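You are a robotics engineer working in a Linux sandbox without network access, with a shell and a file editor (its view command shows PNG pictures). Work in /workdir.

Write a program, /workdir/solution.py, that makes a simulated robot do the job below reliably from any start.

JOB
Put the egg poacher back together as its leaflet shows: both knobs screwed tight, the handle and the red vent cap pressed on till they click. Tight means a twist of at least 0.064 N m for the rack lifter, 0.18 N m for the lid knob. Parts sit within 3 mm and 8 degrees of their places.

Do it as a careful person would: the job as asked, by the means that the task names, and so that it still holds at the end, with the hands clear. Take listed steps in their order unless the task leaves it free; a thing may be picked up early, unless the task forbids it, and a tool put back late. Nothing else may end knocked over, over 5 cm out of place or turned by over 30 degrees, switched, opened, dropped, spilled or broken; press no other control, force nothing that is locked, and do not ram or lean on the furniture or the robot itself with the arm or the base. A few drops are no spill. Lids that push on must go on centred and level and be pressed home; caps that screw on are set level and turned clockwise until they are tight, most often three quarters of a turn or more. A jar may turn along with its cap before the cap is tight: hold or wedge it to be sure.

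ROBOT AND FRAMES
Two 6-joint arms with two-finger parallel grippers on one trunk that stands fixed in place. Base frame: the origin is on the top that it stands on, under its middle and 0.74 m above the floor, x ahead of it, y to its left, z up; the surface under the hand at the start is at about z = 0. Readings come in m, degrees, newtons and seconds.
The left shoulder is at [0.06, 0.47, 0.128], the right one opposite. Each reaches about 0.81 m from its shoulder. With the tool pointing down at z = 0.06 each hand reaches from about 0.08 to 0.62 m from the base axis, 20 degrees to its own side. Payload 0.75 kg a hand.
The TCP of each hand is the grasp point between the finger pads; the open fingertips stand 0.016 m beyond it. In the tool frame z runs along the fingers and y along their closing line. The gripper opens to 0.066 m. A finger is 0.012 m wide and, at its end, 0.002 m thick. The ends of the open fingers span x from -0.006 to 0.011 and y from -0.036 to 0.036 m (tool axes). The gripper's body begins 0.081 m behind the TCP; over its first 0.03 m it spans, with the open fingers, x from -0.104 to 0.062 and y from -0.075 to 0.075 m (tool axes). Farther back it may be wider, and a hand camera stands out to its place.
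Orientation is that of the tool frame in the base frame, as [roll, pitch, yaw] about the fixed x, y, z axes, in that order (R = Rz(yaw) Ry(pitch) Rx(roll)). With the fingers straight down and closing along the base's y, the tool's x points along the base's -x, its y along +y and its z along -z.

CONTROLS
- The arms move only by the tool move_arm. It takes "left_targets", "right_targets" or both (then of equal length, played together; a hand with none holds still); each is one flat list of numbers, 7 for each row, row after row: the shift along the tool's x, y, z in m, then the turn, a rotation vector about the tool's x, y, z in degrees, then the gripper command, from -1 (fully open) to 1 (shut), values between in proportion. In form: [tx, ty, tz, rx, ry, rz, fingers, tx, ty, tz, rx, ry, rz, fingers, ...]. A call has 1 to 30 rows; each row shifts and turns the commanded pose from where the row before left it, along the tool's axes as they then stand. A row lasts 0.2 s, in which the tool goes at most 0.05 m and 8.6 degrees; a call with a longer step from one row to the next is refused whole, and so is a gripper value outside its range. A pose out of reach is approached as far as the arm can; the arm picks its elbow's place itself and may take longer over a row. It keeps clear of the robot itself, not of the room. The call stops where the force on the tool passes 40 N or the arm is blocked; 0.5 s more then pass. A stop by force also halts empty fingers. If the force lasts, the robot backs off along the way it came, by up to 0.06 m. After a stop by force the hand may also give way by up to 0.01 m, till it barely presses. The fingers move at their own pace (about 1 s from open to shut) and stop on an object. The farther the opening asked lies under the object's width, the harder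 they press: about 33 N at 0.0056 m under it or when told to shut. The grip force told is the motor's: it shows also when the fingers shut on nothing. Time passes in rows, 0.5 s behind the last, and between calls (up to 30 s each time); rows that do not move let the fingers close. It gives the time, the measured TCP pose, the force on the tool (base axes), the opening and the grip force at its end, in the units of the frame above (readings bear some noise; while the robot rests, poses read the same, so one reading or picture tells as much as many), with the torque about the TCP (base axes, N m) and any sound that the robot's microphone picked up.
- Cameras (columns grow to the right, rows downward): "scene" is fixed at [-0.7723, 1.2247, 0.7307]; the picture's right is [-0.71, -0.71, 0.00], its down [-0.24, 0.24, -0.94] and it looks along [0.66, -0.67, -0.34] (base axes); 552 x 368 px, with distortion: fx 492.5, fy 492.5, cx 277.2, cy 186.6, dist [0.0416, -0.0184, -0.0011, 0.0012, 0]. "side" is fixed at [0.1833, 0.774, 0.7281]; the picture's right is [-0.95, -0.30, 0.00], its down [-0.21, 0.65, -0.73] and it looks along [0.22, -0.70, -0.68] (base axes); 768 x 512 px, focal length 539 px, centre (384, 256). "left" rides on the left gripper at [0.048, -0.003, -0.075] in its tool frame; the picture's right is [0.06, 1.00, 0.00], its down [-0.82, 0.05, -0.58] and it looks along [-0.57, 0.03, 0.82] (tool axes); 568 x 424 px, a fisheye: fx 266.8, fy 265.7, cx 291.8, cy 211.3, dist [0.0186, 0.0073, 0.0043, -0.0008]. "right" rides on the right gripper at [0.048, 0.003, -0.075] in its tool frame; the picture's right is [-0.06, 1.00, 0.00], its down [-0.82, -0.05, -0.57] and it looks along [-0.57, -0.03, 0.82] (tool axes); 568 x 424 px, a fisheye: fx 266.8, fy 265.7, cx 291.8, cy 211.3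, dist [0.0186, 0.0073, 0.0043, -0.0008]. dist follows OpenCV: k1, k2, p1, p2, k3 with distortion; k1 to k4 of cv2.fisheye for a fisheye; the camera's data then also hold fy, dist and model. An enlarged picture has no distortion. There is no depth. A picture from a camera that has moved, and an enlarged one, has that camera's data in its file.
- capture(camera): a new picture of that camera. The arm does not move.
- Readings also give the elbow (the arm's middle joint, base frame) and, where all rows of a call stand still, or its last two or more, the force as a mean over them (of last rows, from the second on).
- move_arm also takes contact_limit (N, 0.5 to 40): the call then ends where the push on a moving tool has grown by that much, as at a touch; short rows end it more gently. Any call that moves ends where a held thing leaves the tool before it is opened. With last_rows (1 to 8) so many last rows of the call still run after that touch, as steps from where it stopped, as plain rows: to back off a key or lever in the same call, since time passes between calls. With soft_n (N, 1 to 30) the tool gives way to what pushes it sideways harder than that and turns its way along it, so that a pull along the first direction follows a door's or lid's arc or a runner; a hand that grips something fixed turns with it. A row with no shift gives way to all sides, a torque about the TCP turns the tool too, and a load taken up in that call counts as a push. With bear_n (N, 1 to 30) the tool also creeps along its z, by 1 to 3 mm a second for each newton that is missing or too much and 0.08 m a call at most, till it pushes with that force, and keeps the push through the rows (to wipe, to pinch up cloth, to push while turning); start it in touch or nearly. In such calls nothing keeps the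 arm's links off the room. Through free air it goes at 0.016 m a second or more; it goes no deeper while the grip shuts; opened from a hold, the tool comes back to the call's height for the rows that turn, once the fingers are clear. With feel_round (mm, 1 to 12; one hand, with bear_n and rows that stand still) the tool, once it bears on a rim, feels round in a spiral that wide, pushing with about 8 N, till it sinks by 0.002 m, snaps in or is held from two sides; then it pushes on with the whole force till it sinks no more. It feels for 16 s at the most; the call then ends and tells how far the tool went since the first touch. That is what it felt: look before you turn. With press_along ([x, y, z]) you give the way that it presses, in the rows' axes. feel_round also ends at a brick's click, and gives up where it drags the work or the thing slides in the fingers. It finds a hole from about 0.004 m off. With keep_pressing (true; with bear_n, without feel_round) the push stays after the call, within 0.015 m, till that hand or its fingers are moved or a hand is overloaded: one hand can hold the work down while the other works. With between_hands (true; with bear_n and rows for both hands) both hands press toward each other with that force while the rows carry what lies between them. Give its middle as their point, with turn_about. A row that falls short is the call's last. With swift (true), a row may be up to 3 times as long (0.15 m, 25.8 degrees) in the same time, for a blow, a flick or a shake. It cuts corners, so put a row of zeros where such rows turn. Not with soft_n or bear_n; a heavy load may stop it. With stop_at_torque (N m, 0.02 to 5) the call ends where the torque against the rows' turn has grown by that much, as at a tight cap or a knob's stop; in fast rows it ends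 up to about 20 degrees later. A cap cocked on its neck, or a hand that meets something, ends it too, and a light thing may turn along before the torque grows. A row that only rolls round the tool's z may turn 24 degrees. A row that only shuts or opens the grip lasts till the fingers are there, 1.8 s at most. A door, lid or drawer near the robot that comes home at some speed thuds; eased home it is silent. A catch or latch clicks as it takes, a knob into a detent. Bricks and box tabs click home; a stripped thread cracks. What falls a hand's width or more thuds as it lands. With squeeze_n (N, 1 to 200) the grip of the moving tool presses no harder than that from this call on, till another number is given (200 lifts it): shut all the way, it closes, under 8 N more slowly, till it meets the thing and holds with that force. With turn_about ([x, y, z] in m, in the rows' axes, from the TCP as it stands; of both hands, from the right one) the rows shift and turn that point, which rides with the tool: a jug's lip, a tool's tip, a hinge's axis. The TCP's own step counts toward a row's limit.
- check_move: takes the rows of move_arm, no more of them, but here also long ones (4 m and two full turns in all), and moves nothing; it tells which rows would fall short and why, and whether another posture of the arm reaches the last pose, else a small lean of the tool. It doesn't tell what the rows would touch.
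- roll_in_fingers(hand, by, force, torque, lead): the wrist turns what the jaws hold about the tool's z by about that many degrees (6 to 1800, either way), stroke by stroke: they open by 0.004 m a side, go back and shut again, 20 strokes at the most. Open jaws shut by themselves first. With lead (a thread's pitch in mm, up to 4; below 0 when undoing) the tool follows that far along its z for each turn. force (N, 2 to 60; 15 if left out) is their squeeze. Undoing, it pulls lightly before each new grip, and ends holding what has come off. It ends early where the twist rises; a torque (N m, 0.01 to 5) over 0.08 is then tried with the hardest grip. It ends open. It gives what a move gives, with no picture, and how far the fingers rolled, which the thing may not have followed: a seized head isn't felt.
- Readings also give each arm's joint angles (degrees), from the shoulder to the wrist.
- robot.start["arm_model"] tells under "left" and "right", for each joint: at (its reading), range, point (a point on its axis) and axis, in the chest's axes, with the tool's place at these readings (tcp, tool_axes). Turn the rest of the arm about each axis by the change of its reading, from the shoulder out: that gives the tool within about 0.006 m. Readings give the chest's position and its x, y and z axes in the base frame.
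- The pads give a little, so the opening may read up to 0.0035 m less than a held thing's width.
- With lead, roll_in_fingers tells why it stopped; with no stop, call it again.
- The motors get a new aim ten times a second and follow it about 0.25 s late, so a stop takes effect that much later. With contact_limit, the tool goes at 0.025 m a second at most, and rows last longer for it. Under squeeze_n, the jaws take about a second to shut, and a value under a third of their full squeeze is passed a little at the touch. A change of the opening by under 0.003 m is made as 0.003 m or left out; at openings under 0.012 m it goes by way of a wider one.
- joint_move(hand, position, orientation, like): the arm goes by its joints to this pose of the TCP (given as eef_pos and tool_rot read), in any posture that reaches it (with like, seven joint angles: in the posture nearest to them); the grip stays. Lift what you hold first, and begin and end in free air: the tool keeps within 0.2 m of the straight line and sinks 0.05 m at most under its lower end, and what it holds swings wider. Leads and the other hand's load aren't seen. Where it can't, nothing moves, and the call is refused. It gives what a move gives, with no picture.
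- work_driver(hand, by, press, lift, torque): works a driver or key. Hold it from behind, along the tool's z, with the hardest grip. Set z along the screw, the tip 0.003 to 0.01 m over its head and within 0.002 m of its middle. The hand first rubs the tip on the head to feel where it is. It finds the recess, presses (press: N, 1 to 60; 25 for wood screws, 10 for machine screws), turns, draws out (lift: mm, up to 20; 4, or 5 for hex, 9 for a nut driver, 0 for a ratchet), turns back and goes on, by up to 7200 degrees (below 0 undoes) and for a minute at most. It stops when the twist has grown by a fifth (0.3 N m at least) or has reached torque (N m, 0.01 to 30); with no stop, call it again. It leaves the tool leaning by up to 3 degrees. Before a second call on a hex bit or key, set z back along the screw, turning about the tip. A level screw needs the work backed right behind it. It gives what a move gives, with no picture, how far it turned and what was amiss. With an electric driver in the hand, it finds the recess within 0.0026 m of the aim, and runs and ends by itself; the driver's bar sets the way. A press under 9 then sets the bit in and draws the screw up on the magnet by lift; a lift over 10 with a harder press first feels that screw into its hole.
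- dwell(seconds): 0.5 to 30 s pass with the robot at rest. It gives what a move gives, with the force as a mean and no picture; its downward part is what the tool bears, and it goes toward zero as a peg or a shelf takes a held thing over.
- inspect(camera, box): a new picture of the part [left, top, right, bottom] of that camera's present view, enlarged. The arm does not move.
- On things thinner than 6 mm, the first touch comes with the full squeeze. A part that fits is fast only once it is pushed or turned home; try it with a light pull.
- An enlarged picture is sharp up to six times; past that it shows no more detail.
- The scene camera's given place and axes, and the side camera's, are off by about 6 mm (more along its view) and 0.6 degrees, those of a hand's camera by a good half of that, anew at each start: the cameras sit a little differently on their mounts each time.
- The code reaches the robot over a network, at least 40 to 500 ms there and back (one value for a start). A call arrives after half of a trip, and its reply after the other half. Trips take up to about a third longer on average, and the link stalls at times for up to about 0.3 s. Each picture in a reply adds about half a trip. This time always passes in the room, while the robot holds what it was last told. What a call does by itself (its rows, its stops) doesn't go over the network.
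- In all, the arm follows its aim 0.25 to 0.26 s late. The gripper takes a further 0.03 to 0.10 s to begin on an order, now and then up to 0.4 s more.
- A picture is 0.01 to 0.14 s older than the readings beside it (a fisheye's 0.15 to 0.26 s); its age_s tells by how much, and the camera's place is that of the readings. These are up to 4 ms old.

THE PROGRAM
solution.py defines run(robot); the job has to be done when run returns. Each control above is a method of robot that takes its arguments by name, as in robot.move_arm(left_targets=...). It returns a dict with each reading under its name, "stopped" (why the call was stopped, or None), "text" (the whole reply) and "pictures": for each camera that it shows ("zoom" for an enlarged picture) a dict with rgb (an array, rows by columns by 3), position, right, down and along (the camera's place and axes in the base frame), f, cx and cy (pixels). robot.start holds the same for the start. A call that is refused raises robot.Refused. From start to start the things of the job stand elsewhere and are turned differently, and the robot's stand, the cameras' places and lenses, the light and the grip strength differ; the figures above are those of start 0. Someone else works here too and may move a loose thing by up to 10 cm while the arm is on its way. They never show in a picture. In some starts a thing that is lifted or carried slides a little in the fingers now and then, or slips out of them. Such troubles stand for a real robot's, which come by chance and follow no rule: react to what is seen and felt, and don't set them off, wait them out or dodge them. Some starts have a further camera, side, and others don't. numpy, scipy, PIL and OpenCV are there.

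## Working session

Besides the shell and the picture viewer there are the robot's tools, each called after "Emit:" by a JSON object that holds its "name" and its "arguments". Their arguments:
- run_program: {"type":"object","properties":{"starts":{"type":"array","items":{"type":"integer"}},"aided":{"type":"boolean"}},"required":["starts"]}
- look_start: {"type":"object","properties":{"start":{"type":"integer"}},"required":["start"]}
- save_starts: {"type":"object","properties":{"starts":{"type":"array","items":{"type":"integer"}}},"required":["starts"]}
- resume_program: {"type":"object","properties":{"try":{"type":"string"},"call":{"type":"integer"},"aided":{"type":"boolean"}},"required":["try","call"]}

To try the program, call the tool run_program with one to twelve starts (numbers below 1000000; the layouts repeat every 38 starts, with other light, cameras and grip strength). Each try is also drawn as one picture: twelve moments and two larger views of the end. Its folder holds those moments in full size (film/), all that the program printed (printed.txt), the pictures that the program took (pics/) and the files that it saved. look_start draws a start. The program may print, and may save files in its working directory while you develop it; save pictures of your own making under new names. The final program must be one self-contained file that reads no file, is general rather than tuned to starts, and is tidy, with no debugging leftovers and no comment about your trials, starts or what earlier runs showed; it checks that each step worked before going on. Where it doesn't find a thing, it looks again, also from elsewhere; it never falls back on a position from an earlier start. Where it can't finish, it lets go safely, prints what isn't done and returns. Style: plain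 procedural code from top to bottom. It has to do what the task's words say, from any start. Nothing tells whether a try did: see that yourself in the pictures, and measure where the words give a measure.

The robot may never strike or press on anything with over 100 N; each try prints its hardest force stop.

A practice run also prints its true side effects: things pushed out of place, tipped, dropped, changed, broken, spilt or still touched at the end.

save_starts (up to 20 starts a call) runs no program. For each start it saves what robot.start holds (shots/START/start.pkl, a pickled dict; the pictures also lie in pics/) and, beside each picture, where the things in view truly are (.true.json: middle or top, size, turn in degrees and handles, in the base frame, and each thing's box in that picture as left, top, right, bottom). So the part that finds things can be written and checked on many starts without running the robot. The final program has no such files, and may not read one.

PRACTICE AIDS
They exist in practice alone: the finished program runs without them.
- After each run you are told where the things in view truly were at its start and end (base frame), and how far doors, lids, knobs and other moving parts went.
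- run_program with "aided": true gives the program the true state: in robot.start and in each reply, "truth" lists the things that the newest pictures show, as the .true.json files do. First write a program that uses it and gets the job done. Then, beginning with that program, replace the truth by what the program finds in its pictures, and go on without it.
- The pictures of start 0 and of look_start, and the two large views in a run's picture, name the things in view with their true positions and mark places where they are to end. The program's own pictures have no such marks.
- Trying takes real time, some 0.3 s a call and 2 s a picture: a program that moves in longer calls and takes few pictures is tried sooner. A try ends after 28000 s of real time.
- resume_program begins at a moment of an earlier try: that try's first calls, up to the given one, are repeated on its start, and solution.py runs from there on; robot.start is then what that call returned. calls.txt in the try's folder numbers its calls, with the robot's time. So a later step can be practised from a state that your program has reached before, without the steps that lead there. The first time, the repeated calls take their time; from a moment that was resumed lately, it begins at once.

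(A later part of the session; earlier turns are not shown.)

Emit:
{"name": "run_program", "arguments": {"starts": [0,14,21,22,6,18], "aided": true}}

```text
start 0: the program ran to its end; ended at 1261 s after 978 calls; force stops 0; side effects: none; picture: runs/028_start0/film.png
truly, at the start (base frame, m): poacher pan middle [0.405, -0.031, 0.041], turned -89.0 degrees; poacher rack middle [0.278, -0.282, 0.022], turned -89.0 degrees; poaching cup middle [0.252, 0.402, 0.034], turned -97.0 degrees; poaching cup middle [0.231, 0.238, 0.034], turned -145.0 degrees; poaching cup middle [0.234, 0.079, 0.034], turned -64.0 degrees; poaching cup middle [0.235, -0.023, 0.034], turned -99.0 degrees; poacher lid middle [0.407, 0.22, 0.032], turned -89.0 degrees; finger guard middle [0.086, 0.125, 0.004], turned -68.0 degrees; rack lifter middle [0.178, -0.159, 0.024], turned -138.0 degrees; lid knob middle [0.432, -0.211, 0.027], turned -14.0 degrees; vent cap middle [0.363, 0.37, 0.02], turned 9.0 degrees; poacher handle middle [0.489, -0.248, 0.021], turned -85.0 degrees; poacher board middle [0.35, -0.016, 0.006], turned -89.0 degrees; egg poacher leaflet middle [0.644, 0.235, 0.133], turned -90.0 degrees; grease filter leaflet middle [0.644, -0.205, 0.133], turned -90.0 degrees
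truly, at the end (base frame, m): poacher pan middle [0.379, -0.047, 0.041], turned -89.0 degrees; poacher rack middle [0.378, -0.029, 0.05], turned -88.0 degrees; poaching cup middle [0.341, 0.005, 0.047], turned 46.0 degrees; poaching cup middle [0.414, 0.008, 0.047], turned -45.0 degrees; poaching cup middle [0.342, -0.067, 0.047], turned 139.0 degrees; poaching cup middle [0.416, -0.065, 0.047], turned -135.0 degrees; poacher lid middle [0.38, -0.029, 0.084], turned -90.0 degrees; finger guard middle [0.379, -0.029, 0.09], turned -36.0 degrees; rack lifter middle [0.378, -0.029, 0.061], turned -147.0 degrees; lid knob middle [0.38, -0.029, 0.108], turned 15.0 degrees; vent cap middle [0.426, -0.029, 0.096], turned -35.0 degrees; poacher handle middle [0.384, -0.21, 0.057], turned -88.0 degrees; egg poacher leaflet middle [0.644, 0.235, 0.133], turned -90.0 degrees; grease filter leaflet middle [0.644, -0.205, 0.133], turned -90.0 degrees; poacher board middle [0.35, -0.016, 0.006], turned -89.0 degrees
fitting the cup: the fingers did not close on the cup
The egg poacher is put together.

start 14: the program ran to its end; ended at 1328 s after 1084 calls; force stops 0; side effects: none; picture: runs/028_start14/film.png
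truly, at the start (base frame, m): poacher pan middle [0.405, -0.001, 0.041], turned -90.0 degrees; poacher rack middle [0.275, -0.25, 0.022], turned -90.0 degrees; poaching cup middle [0.156, 0.319, 0.028], turned -65.0 degrees; poaching cup middle [0.235, 0.213, 0.034], turned -125.0 degrees; poaching cup middle [0.122, 0.087, 0.022], turned 65.0 degrees; poaching cup middle [0.235, 0.009, 0.034], turned -100.0 degrees; poacher lid middle [0.425, 0.336, 0.032], turned 179.0 degrees; finger guard middle [0.088, -0.043, 0.004], turned -65.0 degrees; rack lifter middle [0.199, -0.131, 0.024], turned -171.0 degrees; lid knob middle [0.41, -0.182, 0.027], turned 108.0 degrees; vent cap middle [0.282, 0.468, 0.008], turned -31.0 degrees; poacher handle middle [0.47, -0.339, 0.021], turned -74.0 degrees; poacher board middle [0.35, 0.015, 0.006], turned -90.0 degrees; grease filter leaflet middle [0.644, -0.205, 0.133], turned -90.0 degrees; egg poacher leaflet middle [0.644, 0.235, 0.133], turned -90.0 degrees
truly, at the end (base frame, m): poacher pan middle [0.381, -0.04, 0.041], turned -90.0 degrees; poacher rack middle [0.381, -0.023, 0.05], turned -95.0 degrees; poaching cup middle [0.348, 0.016, 0.047], turned 40.0 degrees; poaching cup middle [0.421, 0.01, 0.047], turned -48.0 degrees; poaching cup middle [0.341, -0.056, 0.047], turned 129.0 degrees; poaching cup middle [0.414, -0.063, 0.047], turned -139.0 degrees; poacher lid middle [0.382, -0.022, 0.084], turned -90.0 degrees; finger guard middle [0.383, -0.023, 0.09], turned -137.0 degrees; rack lifter middle [0.381, -0.023, 0.061], turned 176.0 degrees; lid knob middle [0.382, -0.022, 0.108], turned 115.0 degrees; vent cap middle [0.428, -0.022, 0.096], turned 2.0 degrees; poacher handle middle [0.378, -0.203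, 0.057], turned -92.0 degrees; egg poacher leaflet middle [0.644, 0.235, 0.133], turned -90.0 degrees; grease filter leaflet middle [0.644, -0.205, 0.133], turned -90.0 degrees; poacher board middle [0.35, 0.015, 0.006], turned -90.0 degrees
fitting the handle: the handle is no longer where it was
fitting the handle: the handle did not click
The egg poacher is put together.

start 21: the program ran to its end; ended at 1189 s after 985 calls; force stops 0; side effects: none; picture: runs/028_start21/film.png
truly, at the start (base frame, m): poacher pan middle [0.405, -0.001, 0.041], turned -90.0 degrees; poacher rack middle [0.291, -0.322, 0.022], turned -179.0 degrees; poaching cup middle [0.209, 0.364, 0.034], turned 24.0 degrees; poaching cup middle [0.256, 0.268, 0.034], turned 9.0 degrees; poaching cup middle [0.235, 0.111, 0.034], turned -65.0 degrees; poaching cup middle [0.235, 0.009, 0.034], turned -100.0 degrees; poacher lid middle [0.414, 0.357, 0.032], turned 179.0 degrees; finger guard middle [0.075, 0.067, 0.004], turned 153.0 degrees; rack lifter middle [0.414, -0.302, 0.024], turned 76.0 degrees; lid knob middle [0.49, -0.13, 0.027], turned -90.0 degrees; vent cap middle [0.284, 0.409, 0.02], turned -176.0 degrees; poacher handle middle [0.48, -0.26, 0.021], turned -90.0 degrees; poacher board middle [0.35, 0.015, 0.006], turned -90.0 degrees; egg poacher leaflet middle [0.644, 0.235, 0.133], turned -90.0 degrees; grease filter leaflet middle [0.644, -0.205, 0.133], turned -90.0 degrees
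truly, at the end (base frame, m): poacher pan middle [0.37, -0.034, 0.041], turned -89.0 degrees; poacher rack middle [0.37, -0.016, 0.05], turned 179.0 degrees; poaching cup middle [0.335, 0.021, 0.047], turned 44.0 degrees; poaching cup middle [0.405, 0.02, 0.047], turned -44.0 degrees; poaching cup middle [0.334, -0.052, 0.047], turned 135.0 degrees; poaching cup middle [0.407, -0.053, 0.047], turned -138.0 degrees; poacher lid middle [0.37, -0.015, 0.084], turned -88.0 degrees; finger guard middle [0.369, -0.016, 0.09], turned -118.0 degrees; rack lifter middle [0.37, -0.016, 0.061], turned 144.0 degrees; lid knob middle [0.37, -0.015, 0.108], turned -103.0 degrees; vent cap middle [0.416, -0.014, 0.096], turned 56.0 degrees; poacher handle middle [0.373, -0.196, 0.057], turned -89.0 degrees; egg poacher leaflet middle [0.644, 0.235, 0.133], turned -90.0 degrees; grease filter leaflet middle [0.644, -0.205, 0.133], turned -90.0 degrees; poacher board middle [0.35, 0.015, 0.006], turned -90.0 degrees
The egg poacher is put together.

start 22: the program ran to its end; ended at 1586 s after 1253 calls; force stops 0; side effects: none; picture: runs/028_start22/film.png
truly, at the start (base frame, m): poacher pan middle [0.405, -0.001, 0.041], turned -90.0 degrees; poacher rack middle [0.277, -0.311, 0.022], turned 83.0 degrees; poaching cup middle [0.244, 0.443, 0.034], turned 83.0 degrees; poaching cup middle [0.156, 0.276, 0.028], turned -15.0 degrees; poaching cup middle [0.235, 0.111, 0.034], turned -65.0 degrees; poaching cup middle [0.235, 0.009, 0.034], turned -100.0 degrees; poacher lid middle [0.41, 0.25, 0.032], turned -90.0 degrees; finger guard middle [0.111, -0.018, 0.004], turned -106.0 degrees; rack lifter middle [0.437, -0.301, 0.024], turned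 101.0 degrees; lid knob middle [0.49, -0.13, 0.027], turned -90.0 degrees; vent cap middle [0.369, 0.385, 0.02], turned 41.0 degrees; poacher handle middle [0.48, -0.261, 0.021], turned -90.0 degrees; poacher board middle [0.35, 0.015, 0.006], turned -90.0 degrees; egg poacher leaflet middle [0.644, 0.235, 0.133], turned -90.0 degrees; grease filter leaflet middle [0.644, -0.205, 0.133], turned -90.0 degrees
truly, at the end (base frame, m): poacher pan middle [0.377, -0.033, 0.041], turned -90.0 degrees; poacher rack middle [0.376, -0.015, 0.05], turned 89.0 degrees; poaching cup middle [0.342, 0.021, 0.047], turned 45.0 degrees; poaching cup middle [0.412, 0.021, 0.047], turned -45.0 degrees; poaching cup middle [0.34, -0.051, 0.047], turned 132.0 degrees; poaching cup middle [0.413, -0.052, 0.047], turned -137.0 degrees; poacher lid middle [0.376, -0.016, 0.084], turned -90.0 degrees; finger guard middle [0.375, -0.016, 0.09], turned -152.0 degrees; rack lifter middle [0.376, -0.015, 0.061], turned 134.0 degrees; lid knob middle [0.376, -0.016, 0.108], turned -107.0 degrees; vent cap middle [0.422, -0.016, 0.096], turned -8.0 degrees; poacher handle middle [0.377, -0.196, 0.057], turned -90.0 degrees; egg poacher leaflet middle [0.644, 0.235, 0.133], turned -90.0 degrees; grease filter leaflet middle [0.644, -0.205, 0.133], turned -90.0 degrees
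fitting the rack: the fingers did not get round the rack
fitting the rack: the rack slipped out of the fingers
fitting the cup: the cup is no longer where it was
The egg poacher is put together.

start 6: the program ran to its end; ended at 1267 s after 1020 calls; force stops 0; side effects: none; picture: runs/028_start6/film.png
truly, at the start (base frame, m): poacher pan middle [0.408, 0.001, 0.041], turned -90.0 degrees; poacher rack middle [0.279, -0.3, 0.022], turned -91.0 degrees; poaching cup middle [0.21, 0.36, 0.034], turned -133.0 degrees; poaching cup middle [0.365, 0.474, 0.028], turned 13.0 degrees; poaching cup middle [0.109, 0.11, 0.022], turned -90.0 degrees; poaching cup middle [0.13, 0.025, 0.022], turned -86.0 degrees; poacher lid middle [0.413, 0.252, 0.032], turned -90.0 degrees; finger guard middle [0.104, -0.069, 0.004], turned 88.0 degrees; rack lifter middle [0.332, -0.164, 0.024], turned 10.0 degrees; lid knob middle [0.429, -0.296, 0.027], turned 85.0 degrees; vent cap middle [0.204, 0.231, 0.02], turned 101.0 degrees; poacher handle middle [0.438, -0.148, 0.021], turned 174.0 degrees; poacher board middle [0.353, 0.017, 0.006], turned -90.0 degrees; egg poacher leaflet middle [0.644, 0.235, 0.133], turned -90.0 degrees; grease filter leaflet middle [0.644, -0.205, 0.133], turned -90.0 degrees
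truly, at the end (base frame, m): poacher pan middle [0.381, -0.045, 0.041], turned -94.0 degrees; poacher rack middle [0.384, -0.027, 0.05], turned -95.0 degrees; poaching cup middle [0.422, 0.006, 0.047], turned -50.0 degrees; poaching cup middle [0.352, 0.012, 0.047], turned 39.0 degrees; poaching cup middle [0.346, -0.06, 0.047], turned 131.0 degrees; poaching cup middle [0.417, -0.067, 0.047], turned -139.0 degrees; poacher lid middle [0.382, -0.027, 0.084], turned -94.0 degrees; finger guard middle [0.382, -0.028, 0.09], turned 72.0 degrees; rack lifter middle [0.384, -0.027, 0.061], turned 52.0 degrees; lid knob middle [0.382, -0.027, 0.108], turned 89.0 degrees; vent cap middle [0.428, -0.03, 0.096], turned 156.0 degrees; poacher handle middle [0.37, -0.207, 0.057], turned -94.0 degrees; egg poacher leaflet middle [0.644, 0.235, 0.133], turned -90.0 degrees; grease filter leaflet middle [0.644, -0.205, 0.133], turned -90.0 degrees; poacher board middle [0.353, 0.017, 0.006], turned -90.0 degrees
The egg poacher is put together.

start 18: the program ran to its end; ended at 1394 s after 1108 calls; force stops 0; side effects: none; picture: runs/028_start18/film.png
truly, at the start (base frame, m): poacher pan middle [0.405, -0.001, 0.041], turned -90.0 degrees; poacher rack middle [0.303, -0.265, 0.022], turned -89.0 degrees; poaching cup middle [0.158, 0.341, 0.028], turned 102.0 degrees; poaching cup middle [0.235, 0.213, 0.034], turned -125.0 degrees; poaching cup middle [0.113, 0.037, 0.022], turned 177.0 degrees; poaching cup middle [0.235, 0.009, 0.034], turned -100.0 degrees; poacher lid middle [0.41, 0.25, 0.032], turned -90.0 degrees; finger guard middle [0.205, -0.08, 0.016], turned -90.0 degrees; rack lifter middle [0.277, -0.133, 0.024], turned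 132.0 degrees; lid knob middle [0.461, -0.169, 0.027], turned 47.0 degrees; vent cap middle [0.272, 0.414, 0.02], turned -153.0 degrees; poacher handle middle [0.467, -0.297, 0.021], turned -61.0 degrees; poacher board middle [0.35, 0.015, 0.006], turned -90.0 degrees; grease filter leaflet middle [0.644, -0.205, 0.133], turned -90.0 degrees; egg poacher leaflet middle [0.644, 0.235, 0.133], turned -90.0 degrees
truly, at the end (base frame, m): poacher pan middle [0.367, -0.033, 0.041], turned -88.0 degrees; poacher rack middle [0.368, -0.015, 0.05], turned -90.0 degrees; poaching cup middle [0.331, 0.021, 0.047], turned 42.0 degrees; poaching cup middle [0.402, 0.02, 0.047], turned -46.0 degrees; poaching cup middle [0.33, -0.052, 0.047], turned 136.0 degrees; poaching cup middle [0.404, -0.052, 0.047], turned -137.0 degrees; poacher lid middle [0.367, -0.015, 0.084], turned -89.0 degrees; finger guard middle [0.367, -0.014, 0.09], turned -98.0 degrees; rack lifter middle [0.368, -0.015, 0.061], turned 129.0 degrees; lid knob middle [0.367, -0.015, 0.108], turned 56.0 degrees; vent cap middle [0.413, -0.014, 0.096], turned -124.0 degrees; poacher handle middle [0.372, -0.196, 0.057], turned -88.0 degrees; grease filter leaflet middle [0.644, -0.205, 0.133], turned -90.0 degrees; egg poacher leaflet middle [0.644, 0.235, 0.133], turned -90.0 degrees
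fitting the lid: the lid did not go onto the pan
The egg poacher is put together.
```

```bash
cd /workdir && cp solution.py tmp/sol_028.py; awk '/STEP 2/,/STEP 3/' runs/028_start14/log.txt | cut -c1-230 | tail -42; echo ======; awk '/STEP 1/,/STEP 2/' runs/028_start22/log.txt | cut -c1-230
```

```text
[205] #18 held knob 0.96 [0. 0. 0.] [ 0.  0. -0.] w 0.0361 true[ 7 -3  0] t1
[210]   sink True [ 0.2 -1.  -0.3] 16:5 9:4 5:4 3:5 0:5
[216] DRAG [-24.4 -35.2   0. ]
[221] #19 refit pan 0.77 [-0.3  0.4 -1. ] -> [396.1  16.1  12. ] tilt[ 0.  -0.2] yaw-89.7
[232]   sink True [-0.1 -0.6 -0.8] 50:5 38:5 25:1 14:4 7:5 4:6 1:6
[254] #21 exam pan True 0.79 key 0.52 [-0.7 -3.8  0.9] -> [371.1 -22.6  12.9] tilt[-0.1 -0.2] yaw-90.3 true[  8 -15  -1] t0
[266] #23 exam handle True 0.89 key 0.7 [ 0.7  2.6 -0.8] -> [ 465.5 -336.7   11.2] tilt[0. 0.] yaw-73.7 true[ 5 -2  1] t0
[266] PICK handle right cost 0.9 w0.024 [ 448.5 -278.6   31.3] tilt[0. 0.] yaw106.3v => [ 370.4 -140.4   69.2] tilt[-0.1 -0.2] yaw89.7v
[272] #24 refit handle 0.04 [0. 0. 0.] -> [ 465.5 -336.7   11.2] tilt[0. 0.] yaw-73.7
[272] TROUBLE the handle is no longer where it was [ 448.8 -278.1   76.2] tilt[-0.1  0.3] yaw106.0v F[-2.1, -0.5, 2.9] T[-0.05, -0.08, 0.02] w0.0536 
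[286] #27 exam pan True 0.80 key 0.53 [ 0.3 -0.1 -0.1] -> [371.4 -22.7  12.8] tilt[-0.1 -0.2] yaw-90.3 true[  8 -15  -1] t0
[298] #29 exam handle False  key None [0. 0. 0.] -> [ 465.5 -336.7   11.2] tilt[0. 0.] yaw-73.7 true[25 50  1] t0
[314] #32 SEEK handle [(1.36, [484.0, -285.0, 12.0]), (1.23, [471.0, -256.0, 12.0]), (1.2, [462.0, -232.0, 12.0])]
[327] #34 exam handle True 0.82 key 0.69 [ 1.6  0.6 -0.8] -> [ 485.8 -284.8   10.9] tilt[0.1 0. ] yaw-67.2 true[ 4 -2  1] t0
[327] PICK handle right cost 0.9 w0.024 [ 462.3 -229.1   31. ] tilt[0.1 0. ] yaw112.8v => [ 370.6 -140.6   69. ] tilt[-0.1 -0.2] yaw89.7v
[332] #35 refit handle 0.88 [-1.7  1.1 -0.3] -> [ 484.1 -283.7   10.6] tilt[-0.1 -0.1] yaw-67.1
[341]   sink True [ 1.6 -1.2 -0.3] 37:4 26:5 15:5 7:6 4:4 0:3
[347] #36 held handle 0.77 [-0.2 -0.  -1.3] [ 0.   0.7 -0.4] w 0.0231 true[ 6 -3  0] t0
[353] #37 held handle 0.77 [0. 0. 0.] [ 0. -0.  0.] w 0.0231 true[ 7 -1  0] t1
[355] #38 refit pan 0.64 [-0.4 -0.  -0.3] -> [371.  -22.8  12.5] tilt[-0.2 -0.1] yaw-90.3
[361]   sink True [ 0.6 -0.4  0.7] 10:4 5:6 2:5 -1:5
[362] #39 held handle 0.81 [ 0.2  0.  -0.7] [-0.1 -0.5 -0. ] w 0.0231 true[ 7 -1 -1] t1
[370]   sink True [-1.4 -0.8 -0.3] 6:5 4:4 3:4 0:5
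[378] TROUBLE the handle did not click [ 374.  -137.2   64.8] tilt[ 1.8 -1.8] yaw90.4v F[-1.1, -3.2, 31.6] T[-0.62, 0.79, 0.27] w0.0231 
[394]   sink True [ 1.3 -0.3 -0.2] 18:4 9:5 4:5 2:5 0:6
[409] #42 exam pan True 0.79 key 0.53 [-1.7 -1.8  0.5] -> [369.3 -24.5  12.9] tilt[-0.2 -0.2] yaw-91.8 true[  9 -16  -1] t0
[420] #44 exam handle True 0.78 key 0.82 [ 0.3 -1.4  1. ] -> [ 243.7 -301.7   13.1] tilt[ 0.1 -0. ] yaw-135.1 true[ 5  2 -1] t0
[420] PICK handle right cost 0.3 w0.024 [ 286.6 -259.1   33.1] tilt[ 0.1 -0. ] yaw44.9v => [ 365.4 -142.3   69.3] tilt[-0.2 -0.2] yaw88.2v
[425] #45 refit handle 0.85 [-0.2  1.5 -1.8] -> [ 243.5 -300.2   11.3] tilt[-0.1  0.1] yaw-134.8
[435]   sink True [0.4 0.  0.4] 43:5 31:6 20:5 9:6 4:6 2:6 -0:6
[440] #46 held handle 0.80 [ 0.6  0.  -0.9] [-0.2  0.1 -0.5] w 0.0233 true[6 0 0] t0
[446] #47 held handle 0.86 [-0.  -0.  -0.3] [-0.4 -0.3  0. ] w 0.0233 true[ 7 -2  0] t1
[447] #48 refit pan 0.63 [ 2.5 -2.4 -0.3] -> [371.8 -27.   12.7] tilt[-0.1 -0.3] yaw-91.8
[453]   sink True [ 0.2 -0.3  0.5] 9:2 6:5 3:6 -0:4
[454] #49 held handle 0.81 [0. 0. 0.] [ 0. -0.  0.] w 0.0233 true[ 7 -1 -1] t1
[456]   sink False [-0.  -0.8 -6.7] 7:6 7:17
   call 379 {'bear_n': 10, 'feel_round': 3} | the right tool went since the first touch: [0.0009, 0.0032, -0.0109] / stopped in row 2 (right hand): it sank and bears again, or is held from two sides
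   call 380 {'bear_n': 26} | heard: snap
[483] #51 exam rack True 0.75 key 0.89 [-1.8  5.5  0.6] -> [369.6 -22.1  41.4] tilt[ 0.  -0.1] yaw0.6 true[ 8 -1 -1] t0
[484] CHECKPOINT 3 call 396
[484]     real 168s
[484] === STEP 3 the cups
======
[92] === STEP 1 the rack
[101] #2 exam pan True 0.90 key 0.78 [0.  0.8 0.9] -> [399.1  12.3  13.3] tilt[-0.1  0.1] yaw-90.5 true[  6 -13  -1] t0
[115] #4 exam rack True 0.70 key 0.82 [0.7 0.4 1.7] -> [ 269.  -312.5   14.1] tilt[-0. -0.] yaw82.2 true[ 8  2 -2] t0
[115] PICK rack right cost 3.8 w0.006 [ 268.5 -312.3   40.1] tilt[ -7.8 -18.4] yaw-22.8v => [399.1  11.9  67.4] tilt[19.2 -5.2] yaw74.5v
[121] #5 refit rack 0.83 [ 1.1  0.1 -1.2] -> [ 270.1 -312.4   12.9] tilt[-0.1 -0.1] yaw81.9
[131]   sink False [-1.4 -1.7 -1.3] 37:7 23:6 13:6 5:6 3:8 1:18
[134] TROUBLE the fingers did not get round the rack [ 269.1 -313.9   44.5] tilt[ -8.5 -18.2] yaw-23.3v F[-3.7, -4.9, -1.7] T[0.22, 0.05, 0.05] w0.02 
[148] #8 exam pan True 0.91 key 0.79 [ 0.1 -0.1 -0. ] -> [399.2  12.3  13.3] tilt[-0.   0.1] yaw-90.5 true[  6 -13  -1] t0
[161] #10 exam rack True 0.72 key 0.84 [-0.9 -0.   0.9] -> [ 269.2 -312.4   13.8] tilt[-0.1 -0. ] yaw82.2 true[ 8  1 -1] t0
[161] PICK rack right cost 3.8 w0.006 [ 268.8 -312.2   39.8] tilt[ -7.8 -18.5] yaw-22.8v => [399.2  11.9  67.3] tilt[19.2 -5.2] yaw74.5v
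[167] #11 refit rack 0.83 [ 1.2 -0.  -1. ] -> [ 270.4 -312.5   12.8] tilt[-0.1 -0. ] yaw81.9
[178]   sink False [-1.  -1.2 -1.4] 32:6 19:6 10:7 4:7 2:6 1:11 1:18
[185] #12 held rack 0.70 [ 0.3  0.5 -0.9] [ 0.6 -0.1 -0.4] w 0.0047 true[ 7  0 -2] t1
   call 122 {} | heard: thud / stopped in row 6 (right hand): the held thing left the tool
[189] TROUBLE the rack slipped out of the fingers [ 326.5 -219.7  145.4] tilt[  1.7 -15.9] yaw8.9v F[2.6, 2.7, 2.1] T[-0.15, 0.11, -0.02] w0.0 stopped in row 6 (right hand): the held thing left the tool; the commanded pose is now 
[204] #15 exam pan True 0.91 key 0.79 [ 0.1  0.  -0.1] -> [399.4  12.3  13.2] tilt[-0.1  0.1] yaw-90.6 true[  6 -13  -1] t0
[215] #17 exam rack False  key None [0. 0. 0.] -> [ 324.4 -219.9   12. ] tilt[0. 0.] yaw114.0 true[-13 -39   0] t0
[229] #20 SEEK rack [(1.7, [303.0, -261.0, 13.0]), (1.1, [397.0, -5.0, 13.0]), (0.67, [323.0, -347.0, 12.0])]
[240] #22 exam rack True 0.69 key 0.84 [ 0.2 -0.1  0.5] -> [ 303.  -261.1   13.8] tilt[ 0.1 -0. ] yaw12.3 true[ 8  2 -1] t0
[240] PICK rack right cost 3.1 w0.006 [ 302.7 -261.5   39.8] tilt[ 16.9 -10.8] yaw57.3v => [399.1  12.   67.2] tilt[ 13.9 -14.2] yaw44.4v
[246] #23 refit rack 0.83 [ 0.6  0.8 -1. ] -> [ 303.6 -260.3   12.7] tilt[-0.   0.3] yaw12.4
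[259]   sink False [-0.3 -0.7 -1.2] 38:6 27:6 15:7 7:7 4:7 1:7 1:10 1:16
[267] #24 held rack 0.58 [ 2.2 -0.1 -0.3] [0.5 0.8 0.5] w 0.0047 true[7 1 0] t1
[274] #25 held rack 0.71 [ 0.6  0.5 -0.1] [-0.  -0.2 -0.4] w 0.0047 true[5 2 0] t1
[275] #26 refit pan 0.96 [ 0.3  0.6 -0.1] -> [399.7  12.9  13. ] tilt[-0.1  0.1] yaw-90.6
[281]   sink True [0.6 0.9 0.3] 12:4 3:4 -0:4
[282] #27 held rack 0.79 [ 0.1 -0.2 -0.9] [ 0.1 -1.5 -0. ] w 0.0047 true[ 5  2 -2] t1
[292]   sink True [ 0.6 -0.9 -0.9] 29:5 15:4 9:4 6:5 3:5 1:10
[299] #28 refit pan 0.91 [-0.   0.3  0.6] -> [399.6  13.3  13.6] tilt[-0.1  0.1] yaw-90.6
[299] #29 refit rack 0.71 [-0.8  0.2  0. ] -> [398.8  13.5  41.6] tilt[-0.  -0.1] yaw0.8
[301] CHECKPOINT 2 call 217
[301]     real 97s
[301] === STEP 2 the handle
```

```bash
cd /workdir && awk '/STEP 5/,/STEP 6/' runs/028_start18/log.txt | cut -c1-200; echo =====; grep -B4 -A7 "TROUBLE the cup" runs/028_start22/log.txt | cut -c1-200; grep -h "feel_round" runs/028_*/log.txt | cut -c1-200
```

```text
[793] === STEP 5 the lid
[804] #75 exam pan True 0.81 key 0.81 [-4.7  0.1  0. ] -> [370.2 -28.   13.2] tilt[-0.1 -0.1] yaw-89.4 true[ 1 -9 -1] t0
[815] #77 exam lid True 0.75 key 0.74 [0.9 0.2 1.1] -> [413.1 243.2  13.4] tilt[-0.2  0. ] yaw-90.6 true[-3  7 -1] t0
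[815] PICK lid left cost 3.1 w0.006 [413.  243.4  56. ] tilt[-14.4 -14. ] yaw-45.6v => [369.9 -27.7 107.8] tilt[-14.1 -14.4] yaw-44.4v
[822] #78 refit lid 0.95 [ 0.2 -0.6 -1. ] -> [413.3 242.6  12.4] tilt[ 0.  -0.2] yaw-90.6
[832]   sink True [0.6 0.9 1.3] 46:4 38:6 26:5 14:5 7:5 2:2 2:4 -1:4
[839] #79 held lid 0.84 [ 0.   0.2 -0. ] [-0.1 -1.4  0.2] w 0.005 true[-3  7  0] t1
[846] #80 held lid 0.49 [1.4 0.2 0.9] [ 0.3  3.8 -0.4] w 0.005 true[ 2  6 -9] t1
[847] #81 refit pan 0.98 [-0.3 -0.3 -0.4] -> [369.9 -28.2  12.9] tilt[-0.1  0. ] yaw-89.4
[851]   sink True [-0.3 -0.2  4.1] 
[852] #82 held lid 0.50 [-0.5 -0.2  0.6] [ 0.2  3.2 -0.3] w 0.005 true[ 1  6 -9] t0
[866]   sink False [-0.7  0.6 -7.6] 8:1 8:4 8:-2 8:7 8:6 8:10 8:7 8:12 8:8 8:11 8:15
[875] #83 held lid 0.49 [ 0.7  0.2 -0.3] [ 0.1 -0.3 -0.2] w 0.005 true[ 2  5 -8] t4
[877] #84 refit pan 0.84 [-0.4  0.9 -0.2] -> [369.4 -27.3  12.7] tilt[-0.1  0.1] yaw-89.3
[890]   sink True [ 0.4 -1.2  3.3] 11:-2 8:-0 6:-0 6:-1 6:0 6:-1 6:3 5:2 4:-1 2:3 -3:-4
[891] #85 held lid 0.52 [-1.1 -0.1  1. ] [-0.1  4.1  0.2] w 0.005 true[ 1  7 -8] t0
[900]   sink False [-0.6  0.2 -7.2] 7:7 7:9 7:11 7:13 7:11 7:16
[908] #86 held lid 0.47 [-0.1  0.3  0.2] [ 0.1  0.3 -0.4] w 0.005 true[ 1  6 -7] t4
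[909] #87 refit pan 0.83 [-0.8  1.1 -0. ] -> [368.6 -26.3  12.6] tilt[-0.2  0.1] yaw-89.2
[917]   sink True [ 0.  -0.6 -0.6] 15:-0 13:0 12:2 8:1 4:-4 1:1
[918] #88 held lid 0.51 [-0.4 -0.   0.5] [-0.2  2.4  0.5] w 0.005 true[ 0  6 -8] t2
[933]   sink False [-0.3  1.4 -7. ] 7:5 7:7 7:5 7:7 7:12 7:11 7:12 7:11 7:10 7:15
[938] TROUBLE the lid did not go onto the pan [363.6 -21.7 124.7] tilt[-20.7 -21.8] yaw-44.6v F[-3.2, 6.9, -8.1] T[-0.16, -0.03, -0.04] w0.005 
[951]   sink False [ -2.9   2.5 -10.2] 19:2 11:3 10:13 10:21
[969] #91 exam pan True 0.92 key 0.78 [-3.5  3.5  1.1] -> [365.2 -22.8  13.7] tilt[-0.1  0.1] yaw-88.8 true[ 2 -9 -2] t0
[982] #93 exam lid True 0.71 key 0.74 [-1.7  0.3 -8.6] -> [319.3 209.5  13.4] tilt[-0.   0.1] yaw-88.9 true[-2  5 -1] t0
[982] PICK lid left cost 3.1 w0.006 [319.2 209.6  56. ] tilt[-13.9 -14.3] yaw-43.9v => [365.3 -22.5 108.3] tilt[-14.  -14.3] yaw-43.7v
[989] #94 refit lid 0.96 [ 0.7 -0.3 -1. ] -> [320.  209.3  12.3] tilt[ 0.1 -0.1] yaw-89.4
[1000]   sink True [-0.4  0.2 -0.6] 40:4 31:6 18:6 9:5 4:3 2:6 1:7
[1005] #95 held lid 0.96 [-0.5  0.3 -0.5] [-0.1 -1.4  0.1] w 0.005 true[-3  6  0] t1
[1011] #96 held lid 0.97 [ 0.3  0.  -0.1] [-0.  -0.2  0. ] w 0.005 true[1 6 0] t0
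[1013] #97 refit pan 0.96 [ 1.1 -0.4 -1. ] -> [366.3 -23.2  12.7] tilt[-0.1  0.1] yaw-89.0
[1019]   sink True [-0.3 -0.8 -0.8] 10:1 4:2 1:-1
[1020] #98 held lid 0.86 [0. 0. 0.] [-0. -0.  0.] w 0.005 true[0 6 0] t1
[1025]   sink True [-1.1 -0.5  0.5] 9:2 4:4 2:3 -1:7
[1032] #99 refit pan 0.31 [2.7 2.2 0.3] -> [368.9 -21.   13. ] tilt[-0.1  0.1] yaw-89.0
[1032] #100 refit lid 0.93 [-2.1 -1.9 -0.8] -> [366.9 -22.7  64.2] tilt[-0.1 -0.1] yaw-88.7
[1034] CHECKPOINT 6 call 824
[1034]     real 198s
[1034] === STEP 6 the vent cap
=====
[655] #70 refit cup 0.91 [-1.1  1.   0.9] -> [405.1  11.4  25.3] tilt[-0.  0.] yaw44.9
[670] #72 exam cup True 0.75 key 0.9 [0.7 0.8 0.6] -> [241.8 441.7  11.7] tilt[-0.  0.] yaw175.0 true[2 1 1] t0
[670] PICK cup left cost 4.0 w0.003 [209.6 441.   60.7] tilt[-0.  0.] yaw-95.0v => [309.8  29.   72.8] tilt[ 0.1 -0.4] yaw-134.1v
[679] #73 refit cup 0.01 [0. 0. 0.] -> [241.8 441.7  11.7] tilt[-0.  0.] yaw175.0
[679] TROUBLE the cup is no longer where it was [208.7 441.3 104.3] tilt[0.1 0.1] yaw-95.1v F[-0.2, 1.4, 4.2] T[0.0, 0.29, -0.01] w0.033 
[696] #76 exam pan True 0.94 key 0.83 [-0.9  0.8  0.4] -> [372.4 -23.7  13.4] tilt[-0.   0.2] yaw-90.3 true[  7 -13  -1] t0
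[710] #78 exam cup False  key None [0. 0. 0.] -> [241.8 441.7  11.7] tilt[-0.  0.] yaw175.0 true[-14 -98   1] t0
[730] #81 SEEK cup [(1.62, [225.0, 342.0, 11.0]), (0.18, [235.0, 304.0, 11.0]), (0.18, [191.0, 316.0, 12.0])]
[739] #83 exam cup True 0.76 key 0.89 [1.  0.8 0.3] -> [225.5 343.2  11.6] tilt[-0.  0.] yaw175.2 true[2 1 1] t0
[739] PICK cup left cost 1.6 w0.003 [193.4 342.4  60.6] tilt[-0.  0.] yaw-94.8v => [308.7  29.4  73.3] tilt[ 0.2 -0.3] yaw-133.8v
[747] #84 refit cup 0.93 [ 0.3 -0.9 -1.3] -> [225.8 342.2  10.3] tilt[ 0.  -0.1] yaw174.6
[756]   sink True [ 0.4  0.7 -0.1] 38:6 26:6 14:5 7:6 4:6 1:6 0:6
   call 379 {'bear_n': 10, 'feel_round': 3} | the right tool went since the first touch: [0.0009, 0.0032, -0.0109] / stopped in row 2 (right hand): it sank and bears again, or is held from two sides
   call 712 {'bear_n': 10, 'feel_round': 3} | the right tool went since the first touch: [-0.0026, 0.0, -0.0046]
   call 261 {'bear_n': 10, 'feel_round': 3} | the right tool went since the first touch: [-0.0012, 0.0004, -0.001]
```

```bash
cd /workdir && wc -l src/*.py devlog.py dev.py && cat build.sh && ls runs | tail -20
```

```text
  151 src/10_head.py
  139 src/20_motion.py
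  191 src/25_shapes.py
  254 src/30_vision.py
   87 src/40_calib.py
  204 src/45_find.py
  158 src/50_plan.py
  220 src/60_handle.py
  351 src/70_steps.py
  133 devlog.py
   77 dev.py
 1965 total
#!/bin/bash
cd /workdir; cat src/*.py > core.py; cat core.py "$@" > solution.py; python3 -c "import ast;ast.parse(open('solution.py').read())"
023_start27
024_start0
024_start27
025_start0
025_start14
025_start2
025_start21
025_start22
025_start9
026_start0
026_start2
026_start27
026_start9
027_start0
028_start0
028_start14
028_start18
028_start21
028_start22
028_start6
```

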